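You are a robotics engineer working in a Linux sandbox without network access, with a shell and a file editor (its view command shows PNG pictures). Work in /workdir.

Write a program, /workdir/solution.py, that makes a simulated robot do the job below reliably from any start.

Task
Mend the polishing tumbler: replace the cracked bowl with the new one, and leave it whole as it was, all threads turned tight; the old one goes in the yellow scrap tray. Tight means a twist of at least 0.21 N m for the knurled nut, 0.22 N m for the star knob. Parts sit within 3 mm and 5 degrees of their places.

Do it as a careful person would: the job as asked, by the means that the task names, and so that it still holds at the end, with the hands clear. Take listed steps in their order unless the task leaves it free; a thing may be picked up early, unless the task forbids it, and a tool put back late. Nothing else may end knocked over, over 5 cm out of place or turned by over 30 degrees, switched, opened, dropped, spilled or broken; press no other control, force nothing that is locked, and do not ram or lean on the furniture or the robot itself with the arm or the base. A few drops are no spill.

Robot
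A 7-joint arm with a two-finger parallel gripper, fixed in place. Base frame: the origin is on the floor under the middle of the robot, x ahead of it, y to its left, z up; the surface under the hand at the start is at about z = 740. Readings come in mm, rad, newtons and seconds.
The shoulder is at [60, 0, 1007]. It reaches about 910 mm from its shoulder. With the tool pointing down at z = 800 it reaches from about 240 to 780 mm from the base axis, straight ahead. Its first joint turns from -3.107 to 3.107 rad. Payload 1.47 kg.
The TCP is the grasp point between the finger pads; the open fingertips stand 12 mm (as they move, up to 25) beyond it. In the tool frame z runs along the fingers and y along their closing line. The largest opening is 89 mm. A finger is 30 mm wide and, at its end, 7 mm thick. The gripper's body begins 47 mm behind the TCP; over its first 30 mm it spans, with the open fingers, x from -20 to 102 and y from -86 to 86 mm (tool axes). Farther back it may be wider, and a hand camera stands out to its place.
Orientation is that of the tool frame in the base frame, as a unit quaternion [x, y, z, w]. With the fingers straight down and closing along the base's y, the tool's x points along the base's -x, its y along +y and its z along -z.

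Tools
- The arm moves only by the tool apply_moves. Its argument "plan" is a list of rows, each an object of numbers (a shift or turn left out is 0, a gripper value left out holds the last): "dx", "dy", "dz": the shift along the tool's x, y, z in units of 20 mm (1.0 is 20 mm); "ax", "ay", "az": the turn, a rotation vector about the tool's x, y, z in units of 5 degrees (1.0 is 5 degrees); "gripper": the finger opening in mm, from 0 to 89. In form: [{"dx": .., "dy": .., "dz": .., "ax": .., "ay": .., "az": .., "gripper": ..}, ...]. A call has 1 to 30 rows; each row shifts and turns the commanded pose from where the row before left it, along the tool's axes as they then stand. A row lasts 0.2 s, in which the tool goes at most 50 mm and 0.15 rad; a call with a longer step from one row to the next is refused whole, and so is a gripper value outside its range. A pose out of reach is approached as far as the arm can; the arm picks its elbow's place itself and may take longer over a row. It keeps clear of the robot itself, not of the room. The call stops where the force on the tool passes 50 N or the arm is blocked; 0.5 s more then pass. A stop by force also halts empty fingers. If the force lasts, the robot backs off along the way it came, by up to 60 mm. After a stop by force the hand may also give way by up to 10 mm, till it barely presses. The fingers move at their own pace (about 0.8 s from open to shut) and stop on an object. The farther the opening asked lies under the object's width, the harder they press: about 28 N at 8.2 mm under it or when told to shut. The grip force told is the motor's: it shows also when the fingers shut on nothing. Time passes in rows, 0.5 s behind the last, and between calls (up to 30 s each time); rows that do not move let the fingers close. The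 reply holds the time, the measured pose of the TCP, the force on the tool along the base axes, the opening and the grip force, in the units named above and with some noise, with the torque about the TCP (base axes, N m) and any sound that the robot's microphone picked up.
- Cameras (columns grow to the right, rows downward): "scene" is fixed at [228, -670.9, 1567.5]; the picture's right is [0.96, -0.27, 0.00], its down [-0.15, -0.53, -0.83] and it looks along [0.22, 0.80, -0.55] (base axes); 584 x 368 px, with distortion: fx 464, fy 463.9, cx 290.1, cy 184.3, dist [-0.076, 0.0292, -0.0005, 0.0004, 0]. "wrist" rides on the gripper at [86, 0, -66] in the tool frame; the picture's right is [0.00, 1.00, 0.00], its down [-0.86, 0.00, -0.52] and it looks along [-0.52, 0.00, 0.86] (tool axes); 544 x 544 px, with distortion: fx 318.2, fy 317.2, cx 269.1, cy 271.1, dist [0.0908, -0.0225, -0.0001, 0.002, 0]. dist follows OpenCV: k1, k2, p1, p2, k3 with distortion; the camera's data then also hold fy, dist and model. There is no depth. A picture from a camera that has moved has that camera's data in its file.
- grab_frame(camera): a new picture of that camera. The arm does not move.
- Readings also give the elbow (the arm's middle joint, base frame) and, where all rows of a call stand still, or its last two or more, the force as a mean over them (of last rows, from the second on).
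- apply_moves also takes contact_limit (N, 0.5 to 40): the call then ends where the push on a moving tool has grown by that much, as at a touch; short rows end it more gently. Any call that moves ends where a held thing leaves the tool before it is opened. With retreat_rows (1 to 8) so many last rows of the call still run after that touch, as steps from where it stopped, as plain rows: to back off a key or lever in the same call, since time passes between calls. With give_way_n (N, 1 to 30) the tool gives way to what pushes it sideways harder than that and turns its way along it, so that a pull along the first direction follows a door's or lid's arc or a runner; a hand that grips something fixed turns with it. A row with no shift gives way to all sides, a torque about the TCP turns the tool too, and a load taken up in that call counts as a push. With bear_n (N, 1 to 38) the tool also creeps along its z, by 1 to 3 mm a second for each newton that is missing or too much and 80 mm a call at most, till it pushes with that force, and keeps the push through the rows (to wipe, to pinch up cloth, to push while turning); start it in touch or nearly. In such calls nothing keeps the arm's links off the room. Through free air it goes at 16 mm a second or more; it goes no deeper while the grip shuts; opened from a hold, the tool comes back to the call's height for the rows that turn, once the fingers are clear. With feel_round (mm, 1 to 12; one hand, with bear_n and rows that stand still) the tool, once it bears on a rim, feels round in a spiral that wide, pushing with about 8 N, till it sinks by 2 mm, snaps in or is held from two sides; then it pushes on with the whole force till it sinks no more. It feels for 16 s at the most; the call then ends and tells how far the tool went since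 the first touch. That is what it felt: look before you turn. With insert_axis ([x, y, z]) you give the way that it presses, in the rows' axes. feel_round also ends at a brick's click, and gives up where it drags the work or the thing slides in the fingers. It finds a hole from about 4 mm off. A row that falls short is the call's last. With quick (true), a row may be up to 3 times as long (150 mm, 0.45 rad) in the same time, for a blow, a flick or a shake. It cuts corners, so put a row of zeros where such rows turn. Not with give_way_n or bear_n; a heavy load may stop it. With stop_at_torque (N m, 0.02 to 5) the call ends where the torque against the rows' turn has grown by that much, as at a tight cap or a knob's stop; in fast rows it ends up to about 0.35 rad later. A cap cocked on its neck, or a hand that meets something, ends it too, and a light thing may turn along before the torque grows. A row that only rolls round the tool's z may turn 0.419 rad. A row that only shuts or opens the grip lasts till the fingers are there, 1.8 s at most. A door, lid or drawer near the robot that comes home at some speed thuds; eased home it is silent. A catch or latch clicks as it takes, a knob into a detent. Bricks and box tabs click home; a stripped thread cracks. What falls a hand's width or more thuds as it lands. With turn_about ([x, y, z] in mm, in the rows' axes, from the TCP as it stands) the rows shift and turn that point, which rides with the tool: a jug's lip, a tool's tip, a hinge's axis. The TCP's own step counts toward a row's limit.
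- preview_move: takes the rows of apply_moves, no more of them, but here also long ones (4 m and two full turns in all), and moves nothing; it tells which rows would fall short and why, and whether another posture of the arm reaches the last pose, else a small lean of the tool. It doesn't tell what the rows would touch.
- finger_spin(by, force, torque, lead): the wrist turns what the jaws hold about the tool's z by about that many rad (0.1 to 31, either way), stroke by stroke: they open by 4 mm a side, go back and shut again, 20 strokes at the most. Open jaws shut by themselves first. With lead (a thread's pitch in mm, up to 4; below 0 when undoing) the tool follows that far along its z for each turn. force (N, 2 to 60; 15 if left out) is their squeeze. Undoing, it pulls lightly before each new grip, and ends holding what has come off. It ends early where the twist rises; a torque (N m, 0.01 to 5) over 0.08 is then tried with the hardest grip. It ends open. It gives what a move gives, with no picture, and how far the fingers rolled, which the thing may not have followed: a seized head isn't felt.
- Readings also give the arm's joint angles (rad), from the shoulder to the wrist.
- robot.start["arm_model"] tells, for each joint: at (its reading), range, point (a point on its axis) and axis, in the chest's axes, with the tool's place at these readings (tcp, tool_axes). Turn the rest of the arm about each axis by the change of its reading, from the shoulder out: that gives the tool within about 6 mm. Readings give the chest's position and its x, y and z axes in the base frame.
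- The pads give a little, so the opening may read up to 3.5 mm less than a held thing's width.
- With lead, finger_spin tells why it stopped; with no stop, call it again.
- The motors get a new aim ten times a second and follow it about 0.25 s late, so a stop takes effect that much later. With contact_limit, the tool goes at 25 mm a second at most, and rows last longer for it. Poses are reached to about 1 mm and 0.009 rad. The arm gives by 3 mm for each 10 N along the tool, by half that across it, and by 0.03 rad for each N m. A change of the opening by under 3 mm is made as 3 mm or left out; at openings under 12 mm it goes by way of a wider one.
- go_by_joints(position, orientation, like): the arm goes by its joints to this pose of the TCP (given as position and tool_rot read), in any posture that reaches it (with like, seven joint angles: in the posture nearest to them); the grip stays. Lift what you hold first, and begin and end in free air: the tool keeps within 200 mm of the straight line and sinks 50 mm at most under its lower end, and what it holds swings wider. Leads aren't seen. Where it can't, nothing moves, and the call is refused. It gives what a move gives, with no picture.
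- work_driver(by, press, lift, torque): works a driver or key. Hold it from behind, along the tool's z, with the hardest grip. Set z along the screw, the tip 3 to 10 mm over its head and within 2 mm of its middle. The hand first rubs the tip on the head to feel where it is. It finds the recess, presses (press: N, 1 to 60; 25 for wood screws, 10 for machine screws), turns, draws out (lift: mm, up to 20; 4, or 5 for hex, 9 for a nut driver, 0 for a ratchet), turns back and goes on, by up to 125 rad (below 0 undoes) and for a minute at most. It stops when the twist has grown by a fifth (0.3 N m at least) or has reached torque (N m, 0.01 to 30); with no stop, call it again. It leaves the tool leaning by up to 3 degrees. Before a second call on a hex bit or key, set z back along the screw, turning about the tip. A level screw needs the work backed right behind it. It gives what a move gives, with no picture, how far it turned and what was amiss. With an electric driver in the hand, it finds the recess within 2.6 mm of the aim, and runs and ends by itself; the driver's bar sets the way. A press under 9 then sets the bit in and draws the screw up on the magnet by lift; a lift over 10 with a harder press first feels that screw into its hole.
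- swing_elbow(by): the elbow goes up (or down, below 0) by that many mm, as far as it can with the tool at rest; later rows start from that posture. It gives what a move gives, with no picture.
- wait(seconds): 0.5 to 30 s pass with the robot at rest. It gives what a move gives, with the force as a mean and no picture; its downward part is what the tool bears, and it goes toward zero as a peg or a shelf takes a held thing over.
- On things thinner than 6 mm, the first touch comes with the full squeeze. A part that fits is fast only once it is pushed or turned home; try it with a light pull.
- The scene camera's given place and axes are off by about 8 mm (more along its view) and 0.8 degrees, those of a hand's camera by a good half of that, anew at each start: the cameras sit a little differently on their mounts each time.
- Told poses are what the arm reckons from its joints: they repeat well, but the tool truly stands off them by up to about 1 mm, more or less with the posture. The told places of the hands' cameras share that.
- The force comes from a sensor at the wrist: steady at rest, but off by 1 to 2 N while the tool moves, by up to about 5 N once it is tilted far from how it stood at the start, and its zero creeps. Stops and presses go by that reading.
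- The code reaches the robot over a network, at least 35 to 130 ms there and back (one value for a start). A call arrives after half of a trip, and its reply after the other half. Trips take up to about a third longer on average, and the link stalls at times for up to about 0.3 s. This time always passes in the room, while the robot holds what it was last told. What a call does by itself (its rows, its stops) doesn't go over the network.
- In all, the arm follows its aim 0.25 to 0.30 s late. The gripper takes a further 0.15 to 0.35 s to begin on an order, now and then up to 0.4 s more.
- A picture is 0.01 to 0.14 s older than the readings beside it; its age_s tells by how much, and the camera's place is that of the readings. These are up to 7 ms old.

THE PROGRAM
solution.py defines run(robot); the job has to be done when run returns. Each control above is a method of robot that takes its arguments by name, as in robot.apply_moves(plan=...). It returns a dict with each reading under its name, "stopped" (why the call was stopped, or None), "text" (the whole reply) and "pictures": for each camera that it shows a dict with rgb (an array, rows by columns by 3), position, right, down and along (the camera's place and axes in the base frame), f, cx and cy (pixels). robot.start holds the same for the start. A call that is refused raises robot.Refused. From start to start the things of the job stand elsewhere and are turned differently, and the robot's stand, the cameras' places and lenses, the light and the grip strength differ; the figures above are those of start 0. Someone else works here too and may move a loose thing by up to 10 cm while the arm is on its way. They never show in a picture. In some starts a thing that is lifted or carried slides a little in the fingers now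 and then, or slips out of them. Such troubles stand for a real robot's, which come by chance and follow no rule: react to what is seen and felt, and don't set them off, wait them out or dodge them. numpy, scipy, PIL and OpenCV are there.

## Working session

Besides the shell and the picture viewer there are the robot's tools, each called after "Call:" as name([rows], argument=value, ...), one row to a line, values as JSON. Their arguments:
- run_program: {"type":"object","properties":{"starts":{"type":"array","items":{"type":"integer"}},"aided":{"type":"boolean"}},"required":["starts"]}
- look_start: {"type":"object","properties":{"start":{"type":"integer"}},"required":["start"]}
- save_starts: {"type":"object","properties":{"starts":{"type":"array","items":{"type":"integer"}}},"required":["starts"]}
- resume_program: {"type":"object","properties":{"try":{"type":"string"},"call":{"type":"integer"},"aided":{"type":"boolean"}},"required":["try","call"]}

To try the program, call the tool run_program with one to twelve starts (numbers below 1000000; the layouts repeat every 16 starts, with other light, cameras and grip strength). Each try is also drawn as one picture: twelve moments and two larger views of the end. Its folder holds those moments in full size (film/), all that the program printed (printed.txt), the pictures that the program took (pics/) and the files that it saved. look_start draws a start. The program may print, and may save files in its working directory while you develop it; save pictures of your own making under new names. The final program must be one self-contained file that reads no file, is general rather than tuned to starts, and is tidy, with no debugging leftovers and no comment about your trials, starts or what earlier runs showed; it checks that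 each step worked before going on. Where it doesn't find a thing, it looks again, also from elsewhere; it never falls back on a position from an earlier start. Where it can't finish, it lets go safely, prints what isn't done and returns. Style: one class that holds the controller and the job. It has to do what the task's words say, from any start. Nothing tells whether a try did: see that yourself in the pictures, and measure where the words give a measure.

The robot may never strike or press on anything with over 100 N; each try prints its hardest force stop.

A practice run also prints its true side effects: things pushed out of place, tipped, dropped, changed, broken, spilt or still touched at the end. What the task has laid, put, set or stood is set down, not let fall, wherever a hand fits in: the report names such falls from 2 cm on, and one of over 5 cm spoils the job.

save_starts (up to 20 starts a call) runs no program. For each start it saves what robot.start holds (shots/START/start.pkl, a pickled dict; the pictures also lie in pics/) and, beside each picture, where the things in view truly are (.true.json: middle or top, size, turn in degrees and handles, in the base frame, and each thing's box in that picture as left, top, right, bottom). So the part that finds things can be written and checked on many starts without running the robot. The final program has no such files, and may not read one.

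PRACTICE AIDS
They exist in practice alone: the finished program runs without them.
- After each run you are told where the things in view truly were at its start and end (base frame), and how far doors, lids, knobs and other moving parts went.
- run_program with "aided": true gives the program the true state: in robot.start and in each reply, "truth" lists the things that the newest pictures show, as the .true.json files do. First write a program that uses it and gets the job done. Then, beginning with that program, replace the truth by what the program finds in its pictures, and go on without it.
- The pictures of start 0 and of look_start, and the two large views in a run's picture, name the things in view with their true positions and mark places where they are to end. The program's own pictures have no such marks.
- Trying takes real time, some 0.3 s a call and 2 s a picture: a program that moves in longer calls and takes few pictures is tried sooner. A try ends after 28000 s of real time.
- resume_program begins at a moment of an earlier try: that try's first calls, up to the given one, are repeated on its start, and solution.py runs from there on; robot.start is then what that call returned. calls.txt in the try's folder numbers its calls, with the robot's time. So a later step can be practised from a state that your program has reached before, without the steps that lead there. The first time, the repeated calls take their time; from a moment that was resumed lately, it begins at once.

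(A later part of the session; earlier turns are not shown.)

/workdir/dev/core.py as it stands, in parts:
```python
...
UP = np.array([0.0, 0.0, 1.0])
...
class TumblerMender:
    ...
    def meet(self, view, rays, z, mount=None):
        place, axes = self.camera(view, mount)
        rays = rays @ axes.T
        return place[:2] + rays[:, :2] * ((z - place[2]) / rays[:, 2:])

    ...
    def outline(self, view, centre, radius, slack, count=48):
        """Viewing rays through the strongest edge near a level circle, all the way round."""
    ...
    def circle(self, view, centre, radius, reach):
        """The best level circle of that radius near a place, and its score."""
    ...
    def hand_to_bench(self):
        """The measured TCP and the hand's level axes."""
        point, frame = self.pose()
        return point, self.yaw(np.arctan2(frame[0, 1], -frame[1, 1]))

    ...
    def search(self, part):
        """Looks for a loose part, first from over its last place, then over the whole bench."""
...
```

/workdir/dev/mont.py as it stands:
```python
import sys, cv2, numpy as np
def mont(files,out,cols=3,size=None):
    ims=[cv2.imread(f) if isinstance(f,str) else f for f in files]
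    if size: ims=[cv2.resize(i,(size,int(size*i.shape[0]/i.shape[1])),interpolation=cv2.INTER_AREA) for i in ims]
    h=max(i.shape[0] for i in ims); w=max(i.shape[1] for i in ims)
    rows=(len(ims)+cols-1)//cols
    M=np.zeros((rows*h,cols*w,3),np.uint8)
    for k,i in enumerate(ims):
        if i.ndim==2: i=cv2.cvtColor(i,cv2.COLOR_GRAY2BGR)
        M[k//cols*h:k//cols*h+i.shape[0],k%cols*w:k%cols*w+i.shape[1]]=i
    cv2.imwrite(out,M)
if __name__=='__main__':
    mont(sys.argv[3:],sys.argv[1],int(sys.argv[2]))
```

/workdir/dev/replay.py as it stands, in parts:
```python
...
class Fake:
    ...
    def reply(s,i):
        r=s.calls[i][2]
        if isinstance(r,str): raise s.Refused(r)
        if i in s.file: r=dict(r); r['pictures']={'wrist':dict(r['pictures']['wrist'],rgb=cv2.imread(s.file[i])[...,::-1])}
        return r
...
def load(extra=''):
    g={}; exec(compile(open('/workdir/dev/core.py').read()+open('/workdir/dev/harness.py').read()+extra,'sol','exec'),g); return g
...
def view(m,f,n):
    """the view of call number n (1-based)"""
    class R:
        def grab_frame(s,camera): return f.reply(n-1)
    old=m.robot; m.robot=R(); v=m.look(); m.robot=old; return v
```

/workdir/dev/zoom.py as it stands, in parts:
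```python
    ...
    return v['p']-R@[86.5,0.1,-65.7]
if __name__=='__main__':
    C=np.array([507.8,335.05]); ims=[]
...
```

```bash
cd /workdir; sed -n 421,1000p dev/core.py
```

```text
            short, long = sorted((corners[1] - corners[0], corners[2] - corners[1]), key=np.linalg.norm)
            error = np.abs(np.linalg.norm([long, short], axis=1) + step - kind['size']).sum()
            if error < 25:
                yield SimpleNamespace(centre=corners.mean(0), along=long / np.linalg.norm(long),
                                      size=kind['size'], error=error)

    def find_box(self, views, kind):
        """The tray or the rest, as the view from most nearly above shows it, or None."""
        finds = [(box.error + 0.1 * np.linalg.norm(box.centre - view.place[:2]), box, view)
                 for view in views for box in self.boxes(view, kind, self.cells)]
        if not finds:
            return None
        _, box, view = min(finds, key=lambda find: find[0])
        return next(self.boxes(view, kind, self.grid(box.centre, 160, 1.0)), box)

    # ----------------------------------------------------------------------- map

    def disc(self, centre, radius):
        return np.linalg.norm(self.cells - centre[:2], axis=2) < radius

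    def box(self, box, margin=0.0):
        local = (self.cells - box.centre) @ np.array([box.along, [-box.along[1], box.along[0]]]).T
        return (np.abs(local) < np.array(box.size) / 2 + margin).all(2)

    def hidden_by(self, view, centre, radius, top):
        """The bench cells that an upright cylinder hides from a view."""
        place = self.camera(view)[0]
        sight = (place[:2] - self.cells) * (top - BENCH) / (place[2] - BENCH)
        share = np.clip(np.sum((centre[:2] - self.cells) * sight, 2) / (np.sum(sight * sight, 2) + 1e-9), 0, 1)
        return np.linalg.norm(self.cells + share[..., None] * sight - centre[:2], axis=2) < radius

    def map_bench(self, views):
        """Marks where the bench is bare (or bears a known thing), and the air in front of it."""
        standing = [(self.axis, 78, STUD_TOP - 45), (self.axis, 22, STUD_TOP + 5)] + [
            (part.at, part.rim[0], part.at[2] + part.height)
            for part in self.parts.values() if not part.on_stud and part is not self.held]
        known = np.any([self.disc(centre, radius + 10) for centre, radius, _ in standing]
                       + [self.box(box, 10) for box in (self.tray, self.rest) if box], 0)
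        beside = (self.distances(known) < 20) & ~known
        votes = np.zeros(known.shape)
        for view in views:
            colours = self.plane(view, self.cells, BENCH)
            pixels = self.project(view, np.dstack([self.cells, np.full(known.shape, BENCH)])) / len(view.rgb)
            past_fingers = pixels[..., 1] < np.where(np.abs(pixels[..., 0] - 0.5) < 0.16, 0.85, 0.57)
            seen = ndimage.binary_erosion(np.isfinite(colours[..., 0]), iterations=6) & past_fingers & ~known
            for centre, radius, top in standing:
                seen &= ~self.hidden_by(view, centre, radius + 8, top)
            level, red, blue = self.tones(ndimage.gaussian_filter(colours, (0.7, 0.7, 0)))
            even = (np.hypot(*np.gradient(level)) < 0.03) & (-0.5 < level) & (level < 0.3)
            plain = seen & (np.hypot(red, blue) < 0.06) & (even | beside & (-0.6 < level) & (level < 0))
            labels = ndimage.label(ndimage.binary_opening(plain))[0]
            touching = np.bincount(labels[beside], minlength=labels.max() + 1) > 15
            votes += np.where(touching[labels] & (labels > 0), 1, -1) * seen
        self.bare = ndimage.binary_closing((votes > 0) | known, iterations=2)
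        sector = np.round(np.degrees(self.bearing(self.cells)) * 2).astype(int) + 360
        distance = np.linalg.norm(self.cells - SHOULDER[:2], axis=2)
        nearest = np.full(721, np.inf)
        np.minimum.at(nearest, sector[self.bare], distance[self.bare])
        self.outside = ~self.bare & (distance < ndimage.maximum_filter1d(nearest, 3)[sector])

    def heights(self, but):
        """Heights of all that stands on the bench but one part; strange things count as slopes."""
        strange = ~self.bare & ~self.outside
        top = np.where(strange, LEVELS[0] + 1.8 * CELL * ndimage.distance_transform_edt(strange), BENCH)
        things = [(self.box(self.tray), LEVELS[0]), (self.disc(self.axis, 76), LEVELS[3]),
                  (self.disc(self.axis, 6), LEVELS[4])]
        for part in self.parts.values():
            place = part.booked if part.on_stud else part.at
            if place is not None and part is not but:
                things.append((self.disc(place, part.rim[0] + 1), LEVELS[1 if part.bowl else 0]))
        for mask, level in things:
            top[mask] = np.maximum(top[mask], level)
        return top

    def distances(self, mask):
        return CELL * cv2.distanceTransform((~mask).astype(np.uint8), cv2.DIST_L2, cv2.DIST_MASK_PRECISE)

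    def read(self, field, points):
        index = np.clip(np.rint((points[..., :2] - SHOULDER[:2]) / CELL).astype(int) + MAP_HALF, 0, 2 * MAP_HALF)
        return field[index[..., 0], index[..., 1]]

    def hand_room(self, fields, point, roll, tilt, opening):
        """Least distance of hand, camera and forearm from things, for each TCP position."""
        half = opening / 2
        shape = np.array([(x, side * y, z) for side in (-1, 1) for x, y, z in (
            (-15, half + 7, 24), (15, half + 7, 24), (0, half + 7, 24), (-15, half, 24), (15, half, 24),
            (-18, half + 28, -12), (18, half + 28, -12), (-25, half + 45, -47), (25, half + 45, -47),
            (60, 30, -47), (105, 25, -47), (-40, 30, -80))])
        hand = point[:, None] + shape @ self.attitude(point, roll, tilt).transpose(0, 2, 1)
        wrist = self.wrist(point, roll, tilt)
        flange = point - WRIST_BACK * self.attitude(point, roll, tilt)[..., 2]
        arm = np.stack([(point + flange) / 2, flange, wrist]
                       + [wrist + share * (SHOULDER + 150 * UP - wrist) for share in (0.1, 0.2)], 1)

        def room(points):
            return np.min([np.hypot(self.read(field, points), np.maximum(points[..., 2] - level, 0))
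                           for level, field in zip(LEVELS, fields)], axis=(0, 2))
        return np.minimum(room(hand), room(arm) - 50)

    def choose(self, part, feet, grasps, merit=0.0, rolls=np.linspace(-2.1, 2.1, 29)):
        """The place, among some, and the hand's stance that leave the most room for a part there."""
        top = self.heights(part)
        fields = [self.distances(top >= level) for level in LEVELS]
        feet, best = np.atleast_2d(feet), None
        for (offset, tilt), roll in product(grasps, rolls):
            point = self.tcp_for(feet, offset, roll)
            high = point + UP * (170 if part.key == 'lid' else 20)
            reach = np.minimum(self.spare_reach(point, roll, tilt), self.spare_reach(high, roll, tilt))
            room = self.hand_room(fields, point, roll, tilt, self.opening(part))
            score = np.where((reach > 0) & (room > 1), merit + np.minimum(room, 20)
                             + 0.3 * np.minimum(reach, 10) - 45 * tilt - abs(roll), -np.inf)
            k = score.argmax()
            if np.isfinite(score[k]) and (best is None or score[k] > best.score):
                best = SimpleNamespace(score=score[k], foot=feet[k].copy(), point=point[k],
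                                       roll=roll, tilt=tilt, offset=offset)
        return best

    def choose_berth(self, part, grasps):
        """Where to lay a part aside: a washer on the rest if it can be, else on the bare bench."""
        taken = self.heights(part) > BENCH
        if self.rest and part.height < 10:
            feet = np.array([[*(self.rest.centre + slot * self.rest.along), REST_TOP] for slot in REST_SLOTS])
            feet = feet[self.read(self.distances(taken), feet) > part.rim[0] + 6]
            berth = len(feet) and self.choose(part, feet, grasps)
            if berth:
                return berth
        if self.rest:
            taken |= self.box(self.rest)
        room = np.minimum(self.distances(taken) - part.rim[0], self.distances(self.outside) - min(part.rim[0] + 15, 45))
        away = np.linalg.norm(self.cells - self.axis, axis=2)
        merit = 1.5 * np.minimum(room, 22) + 0.1 * np.minimum(self.distances(self.outside), 90) - 0.02 * away
        usable = (room > 3) & (np.linalg.norm(self.cells - SHOULDER[:2], axis=2) < 760)
        sparse = np.s_[::2, ::2] if part.key == 'lid' else np.s_[::4, ::4]
        places, merit = self.cells[sparse][usable[sparse]], merit[sparse][usable[sparse]]
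        berth = len(places) and self.choose(part, np.column_stack([places, np.full(len(places), BENCH)]),
                                            grasps, merit, np.linspace(-2.1, 2.1, 15))
        if not berth:
            raise RuntimeError(f'there is no room for the {part.name}')
        return berth

    # -------------------------------------------------------------------- survey

    def overview(self, bearings):
        views = []
        if not self.held:
            self.grip(89)
        for angle in np.radians(bearings):
            self.travel(np.append(SHOULDER[:2] + 490 * self.yaw(angle)[:2, 0], BENCH + 490), 0.0, 0.45)
            views.append(self.look())
        return views

    def look_round(self, place):
        return self.overview(np.degrees(self.bearing(place)) + np.array([22, 0, -22]))

    def survey(self):
        """Finds tumbler, tray, rest and new bowl, calibrates the camera and maps the bench."""
        lid, new = self.parts['lid'], self.parts['new']
        self.send(self.rows_up(np.clip(BENCH + 400 - self.point[2], 0, 150)), contact_limit=15)
        self.anchor(np.append(SHOULDER[:2] + 490 * self.yaw(np.radians(64))[:2, 0], BENCH + 490),
                    0.0, 0.45, like=[1.0, 0.1, 0.0, 1.2, 0.0, 1.6, 0.0])
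        views = []
        for bearings in ((64, 38, 12), (-15, -45), (50, 85)):
            views += self.overview(bearings)
            upper = np.concatenate([view.log[:len(view.log) // 2:4, ::4].reshape(-1, 3) for view in views])
            grey = upper[np.ptp(upper, axis=1) < 0.2]
            self.bench_colour = np.median(grey[grey.mean(1) > np.percentile(grey.mean(1), 50)], axis=0)
            self.tray = self.find_box(views, TRAY)
            if not self.tray:
                continue
            border = self.box(self.tray, 45) & ~self.box(self.tray, 25)
            near = np.concatenate([self.plane(view, self.cells, BENCH)[border] for view in views])
            shade = near.mean(1)
            self.bench_colour = np.median(near[np.abs(shade - np.nanpercentile(shade, 75)) < 0.3], axis=0)
            tumbler = self.spot_best(views, lid, np.append(self.tray.centre, lid.seat), 500)
            new.at = self.spot_best(views, new, np.append(self.tray.centre, BENCH), 700)
            if tumbler is not None and new.at is not None:
                break
        else:
            raise RuntimeError('the tumbler, the new bowl and the tray were not all found')
        self.axis = tumbler[:2]
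        self.calibrate()
        self.tray, self.rest = self.find_box(views, TRAY) or self.tray, self.find_box(views, REST)
        closer = self.spot_best(views, new, new.at, 40)
        new.at = new.at if closer is None else closer
        self.map_bench(views)

    def calibrate(self):
        """Fits the camera's mount and the stud's axis to the lid's rim, seen from all round."""
        lid, knob = self.parts['lid'], self.parts['knob']
        radius, height = lid.rim[0], lid.seat + lid.rim[1]
        views, rims = [], []
        for inward, rise, roll in ((70, 60, 0.0), (0, 9, -2.2), (0, 9, -0.75), (0, 9, 0.75), (40, -5, 1.5), (0, 9, 2.2)):
            place = self.axis - inward * self.yaw(self.bearing(self.axis))[:2, 0]
            self.travel(np.append(place, CRUISE + rise), roll)
            view = self.look()
            centre, score = max((self.circle(view, np.append(self.axis, height + error), radius, 35)
                                 for error in range(-16, 17, 4)), key=lambda found: found[1])
            if score > 0.45:
                views.append(view)
                rims.append(self.outline(view, centre, radius, 2.5, 90))
        if len(views) < 5:
            raise LookupError('the tumbler is not where it was')

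        def misfit(x):
            mount = np.append(x[:3], x[3:6] / 100)
            return np.concatenate([x[:6] * np.repeat([0.01, 0.05], 3)] + [
                np.linalg.norm(self.meet(view, rays, height, mount) - x[6:], axis=1) - radius
                for view, rays in zip(views, rims)])
        fit = least_squares(misfit, np.append(np.zeros(6), self.axis), loss='soft_l1', f_scale=0.5)
        fit = least_squares(misfit, fit.x, loss='cauchy', f_scale=0.2)
        if np.median(np.abs(fit.fun)) > 0.4:
            raise LookupError('the views of the tumbler disagree')
        self.mount, self.axis = np.append(fit.x[:3], fit.x[3:6] / 100), fit.x[6:]
        error = self.touch_top(knob)
        self.datum += error
        self.point = self.point - error * UP

    def touch_top(self, part):
        """Feels how far the top of the knob or the nut stands over its proper height."""
        top, roll = part.seat + part.height + self.fingertip(16), self.stance()[0]
        self.move(self.rows_to([*self.axis, top + 17], roll, 0.0) + [dict(gripper=16.0)])
        touched = self.feel(top - 15)
        error = self.point[2] - top + 0.3
        self.move(self.rows_up(CRUISE - self.point[2]))
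        if not touched:
            raise LookupError(f'the {part.name} was not felt')
        return error

    # ------------------------------------------------------------------ handling

    @staticmethod
    def opening(part):
        return part.width + (27 if part.bowl else 18 if part.key == 'lid' else 12)

    @staticmethod
    def grasps(part, tilts):
        """The ways to hold a part: its foot from the TCP, along the hand's level axes, and the tilt."""
        corner = 15 if part.height > 10 else 0
        return [(np.array([PAD * np.sin(tilt), aside, PAD * (1 - np.cos(tilt)) - corner * np.sin(tilt) - part.hold]), tilt)
                for tilt in tilts for aside in ((RIM_GRIP, -RIM_GRIP) if part.bowl else (0.0,))]

    def present_grasp(self):
        return [(self.held.offset, self.stance()[1])]

    def hand_to_bench(self):
        """The measured TCP and the hand's level axes."""
        point, frame = self.pose()
        return point, self.yaw(np.arctan2(frame[0, 1], -frame[1, 1]))

    def follow_stud(self, view):
        """Keeps the axis up to date from the stud's tip."""
        tip, score = self.circle(view, np.append(self.axis, STUD_TOP), 2.0, 2.5)
        if score > 0.5:
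            self.axis = tip[:2]
        return score > 0.5

    def find_tumbler(self, view):
        """Checks by the rim of lid, bowl or plate that the tumbler stands where it did."""
        top = next((part for part in map(self.parts.get, ('lid', 'old', 'new')) if part.on_stud), None)
        if top:
            foot = self.spot_best([view], top, np.append(self.axis, top.seat), 120)
        else:
            foot, score = self.circle(view, np.append(self.axis, self.parts['new'].seat), PLATE_RADIUS, 120)
            foot = foot if score > 0.45 else None
        if foot is None:
            return False
        if np.linalg.norm(foot[:2] - self.axis) < 3:
            return True
        self.axis = foot[:2]
        return False

    def over_stud(self, roll, z=CRUISE):
        """Brings the hand over the stud, and gives the view from there."""
        for attempt in range(4):
            self.travel(np.append(self.axis, z if attempt != 1 else z + 80), roll)
            view = self.look()
            if self.find_tumbler(view) and attempt != 1:
                self.follow_stud(view)
                return view
        raise RuntimeError('the tumbler was lost from sight')

    def close_on(self, part, offset):
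        self.grip(part.shut)
        if not self.holds(part):
            self.grip(self.opening(part))
            raise LookupError(f'the {part.name} was missed')
        self.held, part.offset = part, offset

    def let_go(self, part):
        self.held = None
        self.grip(self.opening(part))

    def slide(self, z, slack):
        """Slides the held part along the stud to within slack of a height, easing it past the threads."""
        way, line = np.sign(z - self.point[2]), self.point
        for attempt in range(9):
            if not self.feel(z, 5.0) or way * (z - self.point[2]) < slack:
                return True
            ease = self.give_way()
            if np.linalg.norm(ease) > 0.25:
                line = place = self.point + 0.7 * ease / np.linalg.norm(ease)
            else:
                place = line + (0.8 + 0.1 * attempt) * self.yaw(2.4 * attempt)[:, 0]
            self.move(self.rows_up(-2 * way) + [self.row(np.append(place[:2], self.point[2]))])
        return False

    def unscrew(self, part):
        """Turns the held nut or knob, stroke by stroke, till a light pull finds it free."""
        self.held = None
        rows = self.rows_roll(-0.4, 0.1) + self.rows_roll(0.4 - 2 * ROLL_LIMIT)
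        for _ in range(16):
            self.move(rows + self.rows_up(4.2) + [{}])
            if not self.holds(part):
                raise LookupError(f'the {part.name} was missed')
            back = self.point + self.give_way() + (STROKE_RISE - 4.2) * UP
            if self.force()[2] > -2.0:
                self.held = part
                if not self.feel(self.point[2] + 7, 5.0):
                    return
                self.held = None
            rows = ([self.row(back), dict(gripper=self.opening(part))] + self.rows_roll(2 * ROLL_LIMIT)
                    + [dict(gripper=0.0)] + self.rows_roll(-2 * ROLL_LIMIT))
        raise RuntimeError(f'the {part.name} does not come off')

    def take_off(self, part):
        """Takes the topmost part off the stud; the hand leans where the stud would meet its palm."""
        self.grip(self.opening(part))
        roll = np.pi / 2 if part.bowl else ROLL_LIMIT if part.thread else 0.0
        depth = STUD_TOP - part.seat - part.hold + PAD
        tilt = 0.0 if part.bowl or depth < PALM_BACK + PAD else np.arccos((PALM_BACK + PAD) / depth)
        if part.key == 'lid':
            tilt = self.choose_berth(part, self.grasps(part, LID_TILTS)).tilt
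        offset = self.grasps(part, [tilt])[0][0]
        self.over_stud(roll)
        point = self.tcp_for(np.append(self.axis, part.seat), offset, roll)
        self.settle([*point[:2], CRUISE - 8], roll, tilt)
        if self.feel(point[2], 4.0) and self.point[2] > point[2] + 1.5:
            raise LookupError(f'the hand was stopped on its way to the {part.name}')
        self.close_on(part, offset)
        self.move([self.row(self.point + self.give_way())])
        if part.thread:
            self.unscrew(part)
        if not self.slide(STUD_TOP - offset[2] + 8, 4):
            raise RuntimeError(f'the {part.name} is stuck on the stud')
        part.on_stud, part.booked = False, None

    def search(self, part):
        """Looks for a loose part, first from over its last place, then over the whole bench."""
        self.grip(89)
        self.travel(self.within_reach([*part.at[:2], CRUISE + 40], 0.0, 0.2), 0.0, 0.2)
        foot = self.spot_best([self.look()], part, part.at, 150)
        if foot is None:
            foot = self.spot_best(self.look_round(self.axis), part, part.at, 600)
        if foot is None:
            raise RuntimeError(f'the {part.name} cannot be found')
        part.at = foot

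    def pick_up(self, part):
        """Takes a loose part from the bench or the rest."""
        tilts = np.radians((0, 10, 20, 28, 35, 42) if part.big else (0, 10, 20) if part.thread else (0,))
        for _ in range(5):
            grasp = self.choose(part, part.at, self.grasps(part, tilts))
            if not grasp:
                raise RuntimeError(f'the {part.name} is out of reach')
            self.grip(self.opening(part))
            self.travel(grasp.point + UP * (80 if part.big else 45), grasp.roll, grasp.tilt)
            found = self.spot(self.look(), part, part.at, 30)
            if not found:
                self.search(part)
                continue
            moved, part.at = np.linalg.norm(found.foot - part.at), found.foot
            if moved < 6:
                break
        else:
            raise RuntimeError(f'the {part.name} cannot be made out')
        point = self.tcp_for(part.at, grasp.offset, grasp.roll)
        self.settle(point + 34 * UP, grasp.roll, grasp.tilt)
        stopped = self.send(self.rows_to(point, grasp.roll, grasp.tilt), contact_limit=4.0)
        if stopped and self.point[2] > point[2] + 2:
            raise LookupError(f'the hand was stopped on its way to the {part.name}')
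        self.close_on(part, grasp.offset)
        self.move(self.rows_up(15))

    def weigh_up(self, part, view):
        """Measures how the part lies in the fingers."""
        point, axes = self.hand_to_bench()
        foot = point + axes @ part.offset
        if part.big:
            bore, score = self.circle(view, foot + part.bore[1] * UP, part.bore[0], 10)
            found = bore - part.bore[1] * UP if score > 0.4 else None
        else:
            found = self.spot_best([view], part, foot, 10)
        if found is not None:
            part.offset = axes.T @ (found - point)
        return found is not None

    def set_down(self, part, berth):
        """Lowers the held part till it stands, and lets go."""
        clear = 75 if part.big else 50
        self.travel(berth.point + clear * UP, berth.roll, berth.tilt)
        self.weigh_up(part, self.look())
        point = self.tcp_for(berth.foot, part.offset, berth.roll)
        self.move(self.rows_to(point + (clear - 10) * UP, berth.roll, berth.tilt))
        rows = self.rows_to(point + 12 * UP, berth.roll, berth.tilt)
        early = self.send(rows, contact_limit=4.0)
        self.check_hold()
        if early or not self.feel(point[2] - 10):
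            self.move(self.rows_up(30))
            return False
        part.at = berth.foot
        self.let_go(part)
        self.move(self.rows_to(self.point + 45 * UP, berth.roll, berth.tilt))
        return True

    def lay_aside(self, part):
        for _ in range(4):
            berth = self.choose_berth(part, self.present_grasp())
            if self.set_down(part, berth):
                return
            self.bare &= ~self.disc(berth.foot, part.rim[0])
            if berth.foot[2] > BENCH:
                self.bare &= ~self.box(self.rest)
                self.rest = None
        raise RuntimeError(f'the {part.name} could not be laid aside')

    def scrap(self, part):
        """Sets the part in the middle of the tray, and looks whether it stands there."""
        for _ in range(3):
            berth = self.choose(part, np.append(self.tray.centre, TRAY_FLOOR), self.present_grasp())
            if berth and self.set_down(part, berth):
                break
            self.tray = self.find_box(self.look_round(self.tray.centre), TRAY) or self.tray
        else:
            raise RuntimeError(f'the {part.name} could not be put in the tray')
        views = self.overview([np.degrees(self.bearing(self.tray.centre))])
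        self.tray = self.find_box(views, TRAY) or self.tray
        foot = self.spot_best(views, part, part.at, 120)
        part.at = part.at if foot is None else foot
        if np.linalg.norm(part.at[:2] - self.tray.centre) > 20:
            raise LookupError(f'the {part.name} is not in the middle of the tray')

    def hangs_on_stud(self):
        """Whether the held part meets the stud when it is pushed sideways."""
        start = self.point
        self.move(self.rows_up(3) + [self.row(self.point + 3 * self.frame[:, 1]), {}])
        push = -self.force() @ self.frame[:, 1]
        self.move([self.row(start + 3 * UP), self.row(start)])
        return push > 1.0

    def thread_on(self, part):
        """Threads the held part on the stud and lowers it to its seat or thread; tells whether it went."""
        roll, tilt = -ROLL_LIMIT if part.thread else 0.0, self.stance()[1]
        if part.bowl:
            roll = np.sign(part.offset[1]) * (np.pi / 2 if tilt < 0.2 else 0.9)
        self.travel(self.tcp_for(np.append(self.axis, STUD_TOP + (12 if part.big else 25)), part.offset, roll), roll, tilt)
        view = self.look()
        if not part.big:
            if not self.find_tumbler(view):
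                return False
            self.follow_stud(view)
        self.weigh_up(part, view)
        above = self.tcp_for(np.append(self.axis, STUD_TOP + 8), part.offset, roll)
        self.settle(above, roll, tilt)
        seated = part.seat + part.thread - part.offset[2]
        lowest = seated - 4 if part.bowl else max(seated - 4, STUD_TOP - PALM_BACK)
        if self.slide(lowest, max(seated + 3 - lowest, 1.5)) and (not part.big or self.hangs_on_stud()):
            return True
        if not self.slide(above[2], 4):
            raise RuntimeError(f'the {part.name} is stuck on the stud')
        return False

    def put_on(self, part):
        if not any(self.thread_on(part) for _ in range(3)):
            self.lay_aside(part)
            self.over_stud(0.0)
            raise LookupError(f'the {part.name} did not go on the stud')
        part.on_stud = True
        self.let_go(part)
        if not part.thread:
            self.move(self.rows_up(max(CRUISE - self.point[2], 0)))
            return
        self.screw_tight(part)
        if self.touch_top(part) > 2.0:
            raise LookupError(f'the {part.name} jammed before it was down')

    def screw_tight(self, part):
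        """Turns the nut or knob down, stroke by stroke, till it takes the whole torque."""
        point = np.append(self.axis, part.seat + part.thread + part.hold)
        for _ in range(18):
            self.move([dict(gripper=self.opening(part))] + self.rows_roll(-ROLL_LIMIT - self.stance()[0])
                      + self.rows_to(point, -ROLL_LIMIT, 0.0) + [dict(gripper=0.0)] + self.rows_up(-1.0))
            if not self.send(self.rows_roll(2 * ROLL_LIMIT), stop_at_torque=0.1):
                point = point + self.give_way()
                point[2] = max(point[2] - STROKE_RISE, part.seat + part.hold)
                continue
            self.reading = self.robot.finger_spin(by=1.5, force=25.0, torque=TIGHT, lead=PITCH)
            self.take_aim()
            if 'torque' in (self.reading['stopped'] or ''):
                return
        raise LookupError(f'the {part.name} does not tighten')

    # ----------------------------------------------------------------------- job

    def transfer(self, part, deliver):
        """Fetches a part and delivers it, anew if it is missed or lost on the way."""
        for _ in range(6):
            try:
                if part.on_stud:
                    self.take_off(part)
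                else:
                    self.pick_up(part)
                deliver(part)
                return
            except LookupError as trouble:
                print(f'{trouble}; looking for it again')
        raise RuntimeError(f'the {part.name} could not be moved')

    def get_ready(self):
        for _ in range(3):
            try:
                self.survey()
                break
            except LookupError as trouble:
                print(f'{trouble}; looking again')
        else:
            raise RuntimeError('the tumbler could not be located')
        lid = self.parts['lid']
        lid.booked = self.choose_berth(lid, self.grasps(lid, LID_TILTS)).foot

    def give_up(self):
        """Sets down what is held, where that can be done, and clears the hand."""
        try:
            if self.held:
                part, self.held = self.held, None
                self.feel(BENCH + 20)
                self.let_go(part)
            self.feel(CRUISE + 50, 8.0)
        except (LookupError, RuntimeError, self.robot.Refused) as trouble:
            print(f'The hand is not clear: {trouble}')

    def mend(self):
        stack = [self.parts[key] for key in STACK]
        steps = ([(f'take off the {part.name}', part, self.lay_aside) for part in stack]
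                 + [('scrap the cracked bowl', self.parts['old'], self.scrap)]
                 + [(f'fit the {part.name}', part, self.put_on) for part in [self.parts['new']] + stack[::-1]])
        try:
            self.get_ready()
            while steps:
                self.transfer(*steps[0][1:])
                steps.pop(0)
            self.move(self.rows_to(self.point + 60 * UP, *self.stance()))
            print('The tumbler is mended.')
        except (LookupError, RuntimeError, self.robot.Refused) as trouble:
            print(f'Stopped: {trouble}. Not done: ' + ', '.join(step[0] for step in steps) + '.')
            self.give_up()


def run(robot):
    TumblerMender(robot).mend()
```

```bash
cd /workdir/dev; cat harness.py build.sh tr.sh pic.py replay.py truth.py; cat ../runs/014_start20/printed.txt | tail -20; ls ../runs/014_start20
```

```text
# ======================= development harness =======================
import pickle, traceback, time
class Spy:
    def __init__(s, robot, log):
        s._r, s._log, s.start, s.Refused, s.calls, s.truth = robot, log, robot.start, robot.Refused, [], {}
        s._see(robot.start)
    def _see(s, r):
        for t in r.get('truth') or []: s.truth[t['name']] = t
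    def __getattr__(s, name):
        def call(**kw):
            try: r = getattr(s._r, name)(**kw)
            except s.Refused as e:
                s._log(f'REFUSED {name} {e}'); s.calls.append((name, kw, str(e))); raise
            slim = dict(r)
            if r.get('pictures'): slim['pictures'] = {c: {k: v for k, v in p.items() if k != 'rgb'} for c, p in r['pictures'].items()}
            s.calls.append((name, kw, slim)); s._see(r)
            if name == 'grab_frame': s._log(f'  #{len(s.calls)} pic')
            else:
                skip = ('time_s','position','tool_rot','ft_','finger_gap','grip_force','joint angles','elbow','chest','joints allow','mean force','stops so far','stopped')
                extra = ' | '.join(x for x in r['text'].split('\n') if not x.startswith(skip))
                opt = {k: v for k, v in kw.items() if k not in ('plan', 'position', 'orientation', 'like')}
                s._log(f"  #{len(s.calls)} {name[:5]}{len(kw.get('plan', ''))} {opt or ''} t{r['time_s']} p{r['position']} F{r['ft_force']} Tz{r['ft_torque'][2]} g{r['finger_gap']} j7 {r['joint angles'][6]} {(r['stopped'] or '')[:60]} {extra[:200]}")
            return r
        return call
def fmt(x):
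    if isinstance(x, np.ndarray): return str(np.round(x, 2).tolist()) if x.size < 10 else 'arr'
    if isinstance(x, SimpleNamespace):
        return x.key if hasattr(x, 'key') else 'view' if hasattr(x, 'lens') else '{' + ' '.join(f'{k}={fmt(v)}' for k, v in vars(x).items()) + '}'
    if isinstance(x, (list, tuple)): return '(' + ','.join(map(fmt, x[:4])) + ')'
    if isinstance(x, (float, np.floating)): return f'{x:.2f}'
    return getattr(x, '__name__', None) or str(x)
def traced(robot, lines):
    spy = Spy(robot, lines.append)
    m = TumblerMender(spy)
    def wrap(name):
        f = getattr(m, name)
        def g(*a, **k):
            if name in ('transfer',): lines.append(f'== {name} {fmt(a)}')
            try: r = f(*a, **k)
            except Exception as e:
                if name in ('take_off', 'pick_up', 'put_on', 'lay_aside', 'scrap', 'survey'): lines.append(f'!! {name}: {e!r}')
                raise
            note = ''
            if name == 'weigh_up': note = 'offset ' + fmt(a[0].offset)
            if name in ('follow_stud', 'calibrate'): note = f'axis {fmt(m.axis)}' + (f' mount {fmt(m.mount*[1,1,1,100,100,100])} datum {m.datum:.2f}' if name == 'calibrate' else '')
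            if name == 'feel': note = 'err ' + fmt(m.pose()[0] - m.point)
            if name not in ('take_off', 'pick_up', 'put_on', 'lay_aside', 'scrap', 'survey', 'transfer'):
                lines.append(f' {name} {fmt(a[1:] if name in ("spot", "circle", "find_box") and False else a)[:70]} -> {fmt(r)} {note}')
            return r
        g.__name__ = name
        setattr(m, name, g)
    for name in ('transfer', 'take_off', 'pick_up', 'put_on', 'lay_aside', 'scrap', 'survey', 'spot', 'weigh_up', 'follow_stud', 'calibrate', 'choose', 'find_box', 'feel') + EXTRA_TRACE:
        if hasattr(m, name): wrap(name)
    return spy, m
EXTRA_TRACE = ('slide', 'touch_top', 'hangs_on_stud')
def job(m): m.mend()
def run(robot):
    lines = []
    spy, m = traced(robot, lines)
    try: job(m)
    except Exception:
        lines.append(traceback.format_exc()); print(traceback.format_exc()[-500:])
    open('trace.txt', 'w').write('\n'.join(lines))
    start = {k: v for k, v in robot.start.items() if k != 'pictures'}
    pickle.dump(dict(start=start, calls=spy.calls), open('calls.pkl', 'wb'))
    print('t', m.reading['time_s'], 'calls', len(spy.calls))
#!/bin/sh
# build.sh [extra.py]: development build of solution.py
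cd /workdir/dev; cat core.py harness.py $1 > ../solution.py; python3 -m py_compile ../solution.py
#!/bin/sh
# tr.sh RUN [grep-args]: compact trace
cat /workdir/runs/$1/trace.txt | sed 's/stopped in row \([0-9]*\): the force on the tool changed.*/CONTACT/; s/{.contact_limit.: \([0-9.]*\)}/cl\1/; s/stopped in row \([0-9]*\): the torque grew.*/TORQUE\1/; s/{.stop_at_torque.: \([0-9.]*\)}/tq\1/; s/, /,/g' | cut -c1-${2:-170}
"""pic.py OUT COLS SCALE run:call[:x0,y0,x1,y1] ..."""
import sys; sys.path.insert(0,'/workdir/dev')
from replay import *
from mont import mont
ims=[]
for a in sys.argv[4:]:
    p=a.split(':'); f=Fake(p[0]); im=cv2.imread(f.file[int(p[1])-1])
    if len(p)>2: x0,y0,x1,y1=map(int,p[2].split(',')); im=im[y0:y1,x0:x1]
    s=float(sys.argv[3]); ims.append(cv2.resize(im,None,fx=s,fy=s,interpolation=cv2.INTER_CUBIC if s>1 else cv2.INTER_AREA))
mont(ims,sys.argv[1],int(sys.argv[2]))
import pickle, cv2, sys, glob, numpy as np
class End(BaseException): pass
class Fake:
    class Refused(Exception): pass
    def __init__(s,run,upto=None):
        s.dir=glob.glob(f'/workdir/runs/{run}')[0]; d=pickle.load(open(s.dir+'/calls.pkl','rb')); s.start=d['start']; s.calls=d['calls']; s.n=0; s.upto=upto
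        s.pics=sorted(f for f in glob.glob(s.dir+'/pics/*_wrist.png') if not f.endswith('/000_wrist.png')); s.pics.sort(key=lambda f:int(f.split('/')[-1].split('_')[0]))
        idx=[i for i,c in enumerate(s.calls) if c[0]=='grab_frame' and c[1]['camera']=='wrist']; s.file=dict(zip(idx,s.pics[-len(idx):]))
    def reply(s,i):
        r=s.calls[i][2]
        if isinstance(r,str): raise s.Refused(r)
        if i in s.file: r=dict(r); r['pictures']={'wrist':dict(r['pictures']['wrist'],rgb=cv2.imread(s.file[i])[...,::-1])}
        return r
    def __getattr__(s,name):
        def call(**kw):
            if s.n>=len(s.calls) or s.calls[s.n][0]!=name or (s.upto and s.n>=s.upto): raise End(f'at {s.n}: {name}')
            s.n+=1; return s.reply(s.n-1)
        return call
def load(extra=''):
    g={}; exec(compile(open('/workdir/dev/core.py').read()+open('/workdir/dev/harness.py').read()+extra,'sol','exec'),g); return g
def replay(run,upto=None):
    g=load(); lines=[]; f=Fake(run,upto); spy,m=g['traced'](f,lines)
    try: m.mend()
    except End as e: lines.append(str(e))
    return m,f,lines,g
def view(m,f,n):
    """the view of call number n (1-based)"""
    class R:
        def grab_frame(s,camera): return f.reply(n-1)
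    old=m.robot; m.robot=R(); v=m.look(); m.robot=old; return v
import pickle,sys
run,name,a,b=sys.argv[1:5]
d=pickle.load(open(f'/workdir/runs/{run}/calls.pkl','rb')); last=None
for n in range(int(a),int(b)+1):
    r=d['calls'][n-1][2]
    if isinstance(r,str): continue
    for t in r.get('truth') or []:
        if name in t['name'] and 'centre' in t and (t['centre'],t['tilt'])!=last: last=(t['centre'],t['tilt']); print(n,d['calls'][n-1][0][:5],r.get('position'),t['centre'],t['yaw'],t['tilt'],t['foot_top_z'])
the steel washer slipped from the fingers; looking for it again
the knurled nut slipped from the fingers; looking for it again
the knurled nut does not tighten; looking for it again
the knurled nut does not tighten; looking for it again
the knurled nut does not tighten; looking for it again
the knurled nut does not tighten; looking for it again
the knurled nut does not tighten; looking for it again
Stopped: the knurled nut could not be moved. Not done: fit the knurled nut, fit the lid, fit the fibre washer, fit the star knob.
t 1334.0 calls 518
calls.pkl
calls.txt
film
film.png
pics
printed.txt
solution.py
trace.txt
```

```bash
cd /workdir/dev; ./tr.sh 014_start20 200 | grep -n -B8 -A6 'slipped' | cut -c1-220; ./tr.sh 014_start16 200 | grep -B8 -A4 'slipped' | cut -c1-220
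```

```text
173- follow_stud (view) -> True axis [489.06,318.02]
174-  #113 apply1  t271.1 p[489.6,318.2,987.1] F[0.6,-0.2,-0.2] Tz0.0 g39.2 j7 -0.058  
175-  #114 go_by0  t271.9 p[489.4,318.0,988.4] F[0.7,-0.2,0.2] Tz0.0 g39.2 j7 -0.058  
176-  #115 apply3 cl4.0 t275.9 p[489.2,318.2,904.9] F[0.3,0.0,0.2] Tz0.0 g39.2 j7 -0.077  
177- feel (904.60,4.00) -> False err [0.14,0.18,-0.05]
178-  #116 apply1  t277.2 p[489.2,318.1,905.2] F[0.6,-0.5,0.6] Tz0.0 g28.1 j7 -0.077  
179-  #117 apply1  t278.0 p[489.2,318.1,905.2] F[0.4,-0.1,0.5] Tz0.0 g28.1 j7 -0.077  
180-  #118 apply2 cl5.0 t279.6 p[489.4,317.5,921.9] F[0.7,-2.1,-0.5] Tz-0.04 g7.2 j7 -0.068 CONTACT
181:!! take_off: LookupError('the steel washer slipped from the fingers')
182-  #119 apply1  t280.8 p[489.1,318.5,921.9] F[0.6,0.1,-0.3] Tz0.0 g41.2 j7 -0.066  
183-  #120 apply4  t282.2 p[489.0,318.5,996.6] F[0.5,0.0,0.0] Tz0.0 g41.2 j7 -0.044  
184-  #121 pic
185- spot (view,old,[489.06,318.02,825.0],120) -> {foot=[488.27,318.57,825.0] score=0.64} 
186- follow_stud (view) -> True axis [488.83,318.28]
187-  #122 apply1  t283.1 p[489.2,318.5,987.9] F[0.5,0.0,-0.2] Tz0.0 g41.2 j7 -0.054  
--
339-  #219 pic
340- spot (view,nut,[570.0,462.0,740.0],30) -> {foot=[570.88,460.66,740.0] score=0.91} 
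341-  #220 apply1  t455.1 p[571.4,460.6,800.7] F[0.9,-0.3,0.4] Tz0.0 g40.3 j7 0.922  
342-  #221 go_by0  t455.9 p[571.2,460.7,800.4] F[0.9,-0.2,0.3] Tz-0.01 g40.3 j7 0.922  
343-  #222 apply1 cl4.0 t457.9 p[571.1,460.7,767.0] F[0.9,-0.2,0.4] Tz0.0 g40.3 j7 0.923  
344-  #223 apply1  t459.2 p[571.0,460.6,766.9] F[1.0,-0.3,0.5] Tz0.0 g27.2 j7 0.923  
345-  #224 apply1  t460.0 p[570.6,460.4,780.1] F[1.1,-0.1,-1.4] Tz-0.01 g27.2 j7 0.922  
346-  #225 apply30  t461.4 p[570.6,460.3,920.4] F[1.1,-0.2,-0.4] Tz-0.02 g0.0 j7 0.916 stopped in row 4: the held thing left the tool; the commande 
347:!! put_on: LookupError('the knurled nut slipped from the fingers')
348- choose (nut,[570.6,460.3,740.0],(([0.0,0.0,-26.5],0.00),([4.17,0.0,-28. -> {score=21.95 foot=[570.6,460.3,740.0] point=[570.6,460.3,766.5] roll=1.05 tilt=0.00 offset=[0.0,0.0,-26.5]} 
349-  #226 apply1  t463.2 p[570.8,460.4,920.7] F[1.1,-0.3,0.2] Tz-0.01 g38.9 j7 0.916  
350-  #227 apply11  t466.7 p[570.7,460.3,812.6] F[0.8,0.2,0.3] Tz-0.01 g38.9 j7 1.065  
351-  #228 pic
352- spot (view,nut,[570.6,460.3,740.0],30) -> None 
353-  #229 apply1  t469.0 p[570.4,460.7,811.8] F[0.9,0.0,0.3] Tz-0.01 g88.7 j7 1.066  
  #246 pic
 spot (view,lid,[366.0,426.0,740.0],30) -> {foot=[365.81,427.05,740.0] score=0.95} 
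  #247 apply2  t549.1 p[365.8,427.0,812.1] F[0.3,0.6,-0.1] Tz0.02 g59.5 j7 0.141  
  #248 go_by0  t549.9 p[365.7,426.9,812.1] F[0.2,0.5,-0.2] Tz0.03 g59.5 j7 0.141  
  #249 apply1 cl4.0 t551.8 p[365.1,426.8,778.3] F[0.3,-0.2,-0.2] Tz0.01 g59.5 j7 0.168  
  #250 apply1  t553.5 p[365.0,426.8,778.4] F[0.6,0.1,-0.2] Tz0.02 g42.2 j7 0.168  
  #251 apply1  t554.3 p[366.0,427.2,792.9] F[0.0,0.2,-0.7] Tz0.01 g42.2 j7 0.155  
  #252 apply12  t555.6 p[365.3,427.3,916.5] F[-0.1,0.2,-0.4] Tz0.01 g25.5 j7 0.077 stopped in row 4: the held thing left the tool; the commande 
!! put_on: LookupError('the lid slipped from the fingers')
 choose (lid,[365.3,427.3,740.0],(([0.0,0.0,-38.0],0.00),([4.17,0.0,-40. -> {score=23.00 foot=[365.3,427.3,740.0] point=[365.3,427.3,778.0] roll=0.00 tilt=0.00 offset=[0.0,0.0,-38.0]} 
  #253 apply1  t557.4 p[365.5,427.3,916.7] F[0.2,0.2,-0.1] Tz-0.01 g60.5 j7 0.077  
  #254 apply10  t560.0 p[365.1,427.9,858.6] F[0.4,-0.1,-0.3] Tz0.0 g60.5 j7 0.11  
  #255 pic
```

```bash
cd /workdir/dev; python3 pic.py /tmp/a.png 3 0.8 014_start20:231 014_start20:234 014_start20:241; cat ../shots/0/pics/*scene.true.json 2>/dev/null | head -c 3000; ls ../shots | head -30
```

```text
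{"time_s": 0.0, "things": [{"name": "tumbler base", "centre": [509.0, 336.0, 843.0], "size": [148.0, 148.0, 206.0], "yaw": -91.0, "tilt": 0, "foot_top_z": [740.0, 946.0], "box": [262, 202, 314, 237]}, {"name": "new bowl", "centre": [489.0, 541.0, 775.0], "size": [151.0, 151.0, 70.0], "yaw": -52.0, "tilt": 0, "foot_top_z": [740.0, 810.0], "box": [240, 155, 282, 194]}, {"name": "tumbler lid", "centre": [509.0, 336.0, 907.0], "size": [156.0, 156.0, 36.0], "yaw": -91.0, "tilt": 0, "foot_top_z": [889.0, 925.0], "box": [259, 162, 316, 194]}, {"name": "red fibre washer", "centre": [509.0, 336.0, 928.0], "size": [28.0, 28.0, 6.0], "yaw": -91.0, "tilt": 0, "foot_top_z": [925.0, 931.0], "box": [283, 165, 293, 170]}, {"name": "star knob", "centre": [509.0, 336.0, 941.0], "size": [38.0, 38.0, 20.0], "yaw": -91.0, "tilt": 0, "foot_top_z": [931.0, 951.0], "box": [282, 156, 295, 167]}, {"name": "cracked bowl", "centre": [509.0, 336.0, 860.0], "size": [151.0, 151.0, 70.0], "yaw": -91.0, "tilt": 0, "foot_top_z": [825.0, 895.0], "box": [260, 183, 315, 209]}, {"name": "yellow scrap tray", "top": [560.0, 126.0, 744.0], "size": [190.0, 190.0], "yaw": 92.0}, {"name": "ribbed washer rest", "centre": [388.0, 110.0, 746.0], "size": [140.0, 44.0, 13.0], "yaw": -90.0, "tilt": 0, "foot_top_z": [740.0, 753.0], "box": [251, 262, 281, 309]}]}0
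1
10
11
12
13
14
15
2
3
4
5
6
7
8
9
```

View /tmp/a.png

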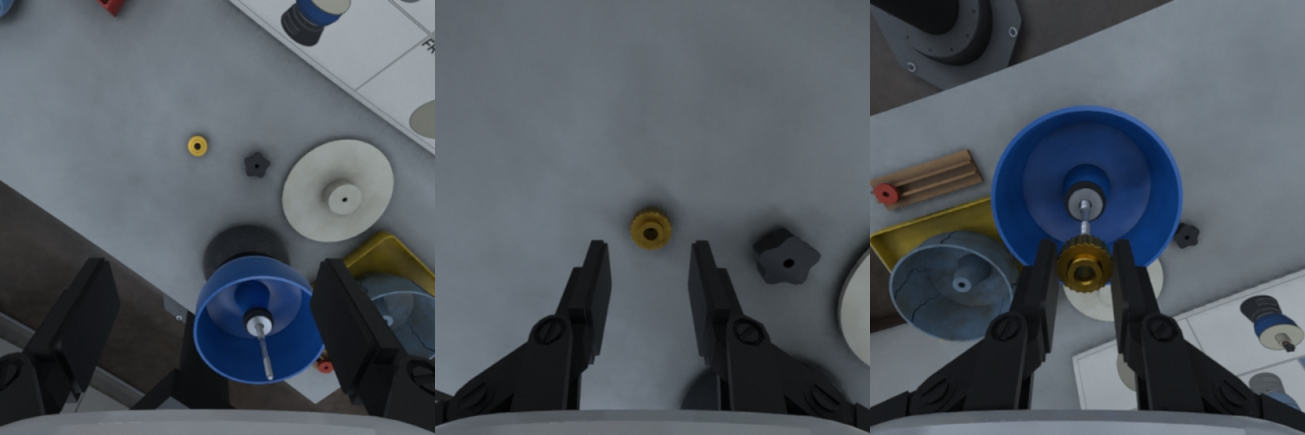

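```bash
cd /workdir/dev; cat offs.py; ./tr.sh 014_start24 200 | grep -n -B3 -A1 'weigh_up' | tail -60 | cut -c1-170
```

```text
import re,glob,collections,sys
R=collections.defaultdict(list)
for f in sorted(glob.glob(f'/workdir/runs/{sys.argv[1]}_*/trace.txt')):
    step='';first=False;nom=0
    for l in open(f):
        if l.startswith('== transfer'): step=l.split('(')[1].strip()[:-1]; first=True; nom=0
        m=re.search(r'choose .*offset=\[([-\d.]+)',l)
        if m and first: nom=float(m.group(1))
        m=re.match(r' weigh_up \((\w+),view\) -> (\w+) offset \[(.*)\]',l)
        if m and first:
            o=eval(m.group(3)); first=False
            R[step].append(f"{o[0]-nom:.1f}/{o[1]:.1f}" if m.group(2)=='True' else 'none')
for k,v in R.items(): print(k,' '.join(v))
--
296- slide (1030.00,4) -> True 
297-  #192 apply3  t414.2 p[366.4,260.9,1034.3] F[-0.5,0.3,-2.0] Tz0.0 g4.1 j7 1.513  
298-  #193 pic
299: weigh_up (new,view) -> True offset [4.38,69.52,-76.0]
300-  #194 apply1  t415.1 p[366.7,261.4,1030.2] F[-0.7,0.2,-1.6] Tz0.0 g4.1 j7 1.513  
--
332- slide (1030.00,4) -> True 
333-  #215 apply3  t446.8 p[367.2,261.1,1034.1] F[-0.4,0.2,-1.9] Tz0.0 g4.3 j7 1.51  
334-  #216 pic
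335: weigh_up (new,view) -> True offset [4.5,68.8,-76.0]
336-  #217 apply1  t447.7 p[367.5,261.9,1030.9] F[-0.7,0.5,-2.0] Tz0.0 g4.3 j7 1.511  
--
369- choose (new,arr,(([4.5,68.8,-76.0],0.00)),arr) -> {score=61.02 foot=[462.0,498.0,740.0] point=[507.39,446.11,816.0] roll=0.00 tilt=0.00 offset=[4.5,68.8,-76.0]} 
370-  #238 apply21  t483.2 p[507.5,446.9,892.1] F[-0.3,0.5,-1.1] Tz-0.01 g4.3 j7 0.147  
371-  #239 pic
372: weigh_up (new,view) -> True offset [5.65,66.89,-76.0]
373-  #240 apply1  t484.2 p[505.4,446.9,881.7] F[-0.4,0.7,-1.5] Tz0.01 g4.3 j7 0.141  
--
397-  #257 apply1  t507.5 p[505.5,446.9,831.9] F[-0.5,0.2,-1.8] Tz0.0 g4.3 j7 0.157  
398-  #258 apply21  t512.4 p[366.0,256.0,1034.0] F[-0.5,0.6,-1.3] Tz0.0 g4.3 j7 1.506  
399-  #259 pic
400: weigh_up (new,view) -> True offset [0.25,72.87,-76.0]
401-  #260 apply1  t513.3 p[366.2,256.2,1030.4] F[-0.6,0.3,-1.6] Tz0.0 g4.3 j7 1.506  
--
424- spot (view,new,[422.31,302.47,825.0],120) -> {foot=[421.38,302.18,825.0] score=0.41} 
425- follow_stud (view) -> True axis [422.47,302.37]
426- spot (view,cushion,[422.3,303.3,970.65],10) -> {foot=[423.2,303.2,970.65] score=0.66} 
427: weigh_up (cushion,view) -> True offset [0.63,-0.65,-26.5]
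428-  #277 apply1  t543.5 p[421.1,302.6,981.3] F[-0.8,0.2,0.1] Tz0.0 g33.9 j7 0.003  
--
448- spot (view,new,[422.47,302.37,825.0],120) -> {foot=[421.57,302.12,825.0] score=0.43} 
449- follow_stud (view) -> True axis [422.45,302.21]
450- spot (view,steel,[422.0,303.1,971.05],10) -> {foot=[422.02,302.33,971.05] score=0.87} 
451: weigh_up (steel,view) -> True offset [-0.48,-0.61,-25.6]
452-  #292 apply1  t568.2 p[422.4,303.1,980.5] F[-0.6,0.4,-0.5] Tz0.0 g28.4 j7 0.003  
--
472- spot (view,new,[422.45,302.21,825.0],120) -> {foot=[422.13,302.33,825.0] score=0.47} 
473- follow_stud (view) -> True axis [423.2,302.29]
474- spot (view,nut,[422.8,301.6,970.85],10) -> {foot=[423.56,301.02,970.85] score=0.81} 
475: weigh_up (nut,view) -> True offset [-0.88,0.37,-26.5]
476-  #307 apply1  t592.0 p[422.3,303.2,981.1] F[-0.2,0.5,-0.6] Tz0.01 g27.5 j7 -2.197  
--
516-  #340 apply1  t697.1 p[600.3,300.2,793.3] F[-0.7,0.6,-1.0] Tz0.0 g42.9 j7 0.113  
517-  #341 apply12  t701.0 p[423.3,303.2,996.4] F[-0.8,0.4,-0.8] Tz0.0 g42.9 j7 0.002  
518-  #342 pic
519: weigh_up (lid,view) -> True offset [-1.41,-0.4,-38.0]
520-  #343 apply1  t701.9 p[424.1,304.1,992.8] F[-0.7,0.4,-0.6] Tz0.0 g42.9 j7 0.003  
--
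558- spot (view,lid,[423.2,302.29,889.0],120) -> {foot=[422.0,301.85,889.0] score=0.61} 
559- follow_stud (view) -> True axis [422.44,302.44]
560- spot (view,fibre,[422.9,303.0,970.55],10) -> {foot=[422.14,302.02,970.55] score=0.65} 
561: weigh_up (fibre,view) -> True offset [-1.21,-0.27,-25.6]
562-  #370 apply1  t738.1 p[422.6,304.2,979.4] F[-0.2,0.3,0.2] Tz0.0 g27.5 j7 0.002  
--
582- spot (view,lid,[422.44,302.44,889.0],120) -> {foot=[422.5,302.23,889.0] score=0.61} 
583- follow_stud (view) -> True axis [422.62,303.76]
584- spot (view,knob,[422.8,302.0,970.55],10) -> {foot=[423.77,301.51,970.55] score=0.99} 
585: weigh_up (knob,view) -> True offset [-1.07,0.24,-26.5]
586-  #385 apply1  t761.3 p[421.8,304.3,980.9] F[-0.5,0.5,0.2] Tz0.01 g38.0 j7 -2.201  
```

```bash
cd /workdir/dev; cat > depth.py <<'EOF'
import re,glob,sys,pickle
from replay import *
from scipy.optimize import least_squares
from scipy.spatial.transform import Rotation
g=load(); UP=np.array([0,0,1.])
def events(run):
    f=Fake(run); m=g['TumblerMender'](f); pic=None
    for l in open(f.dir+'/trace.txt'):
        a=re.search(r'mount \[(.*?)\] datum (\S+)',l)
        if a: m.mount=np.array(eval(a.group(1)))/[1,1,1,100,100,100]; m.datum=float(a.group(2))
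        a=re.match(r'  #(\d+) pic',l)
        if a: pic=int(a.group(1))
        a=re.match(r' weigh_up \((\w+),view\) -> (\w+) offset \[(.*)\]',l)
        if a: yield m,f,pic,a.group(1),a.group(2),np.array(eval(a.group(3)))
NAMES=dict(lid='tumbler lid',new='new bowl',old='cracked bowl',nut='nut',knob='star knob',fibre='fibre',steel='steel',cushion='cushion')
if __name__=='__main__':
  keys=sys.argv[2].split(',')
  for run in sorted(glob.glob(f'/workdir/runs/{sys.argv[1]}')):
    run=run.split('/')[-1]
    for m,f,pic,key,ok,off in events(run):
        if key not in keys: continue
        p=m.parts[key]; v=view(m,f,pic); m.reading=f.reply(pic-1)
        point,axes=m.hand_to_bench(); foot=point+axes@off
        res=[]
        for rad in ([p.rim[0]]+([p.rim[0]-p.width] if p.bowl else [])):
            best=max(((m.circle(v,foot+(p.rim[1]-d)*UP,rad,8),d) for d in range(-2,13,2)),key=lambda t:t[0][1])
            (c,sc),d=best
            rays=m.outline(v,c,rad,1.5,120)
            fit=least_squares(lambda x:np.linalg.norm(m.meet(v,rays,x[2])-x[:2],axis=1)-rad,c,loss='cauchy',f_scale=0.2)
            o=axes.T@(fit.x-p.rim[1]*UP-point)
            res.append(f'sc{sc:.2f} n{len(rays)} med{np.median(np.abs(fit.fun)):.2f} {np.round(o,1)}')
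        t=[t for t in f.calls[pic-1][2].get('truth') or [] if NAMES[key] in t['name'] and 'centre' in t]
        tr=''
        if t:
            t=t[0]; to=axes.T@(np.array([*t['centre'][:2],t['centre'][2]-p.height/2])-point); tr=f"true {np.round(to,1)} tilt {t['tilt']}"
        print(run[4:],pic,key,off,'|',' | '.join(res),'|',tr)
EOF
python3 depth.py '014_start*' new,lid 2>&1 | cut -c1-190
```

```text
Traceback (most recent call last):
  File "/workdir/dev/depth.py", line 23, in <module>
    point,axes=m.hand_to_bench(); foot=point+axes@off
               ~~~~~~~~~~~~~~~^^
  File "sol", line 667, in hand_to_bench
  File "sol", line 151, in pose
KeyError: 'position'
```

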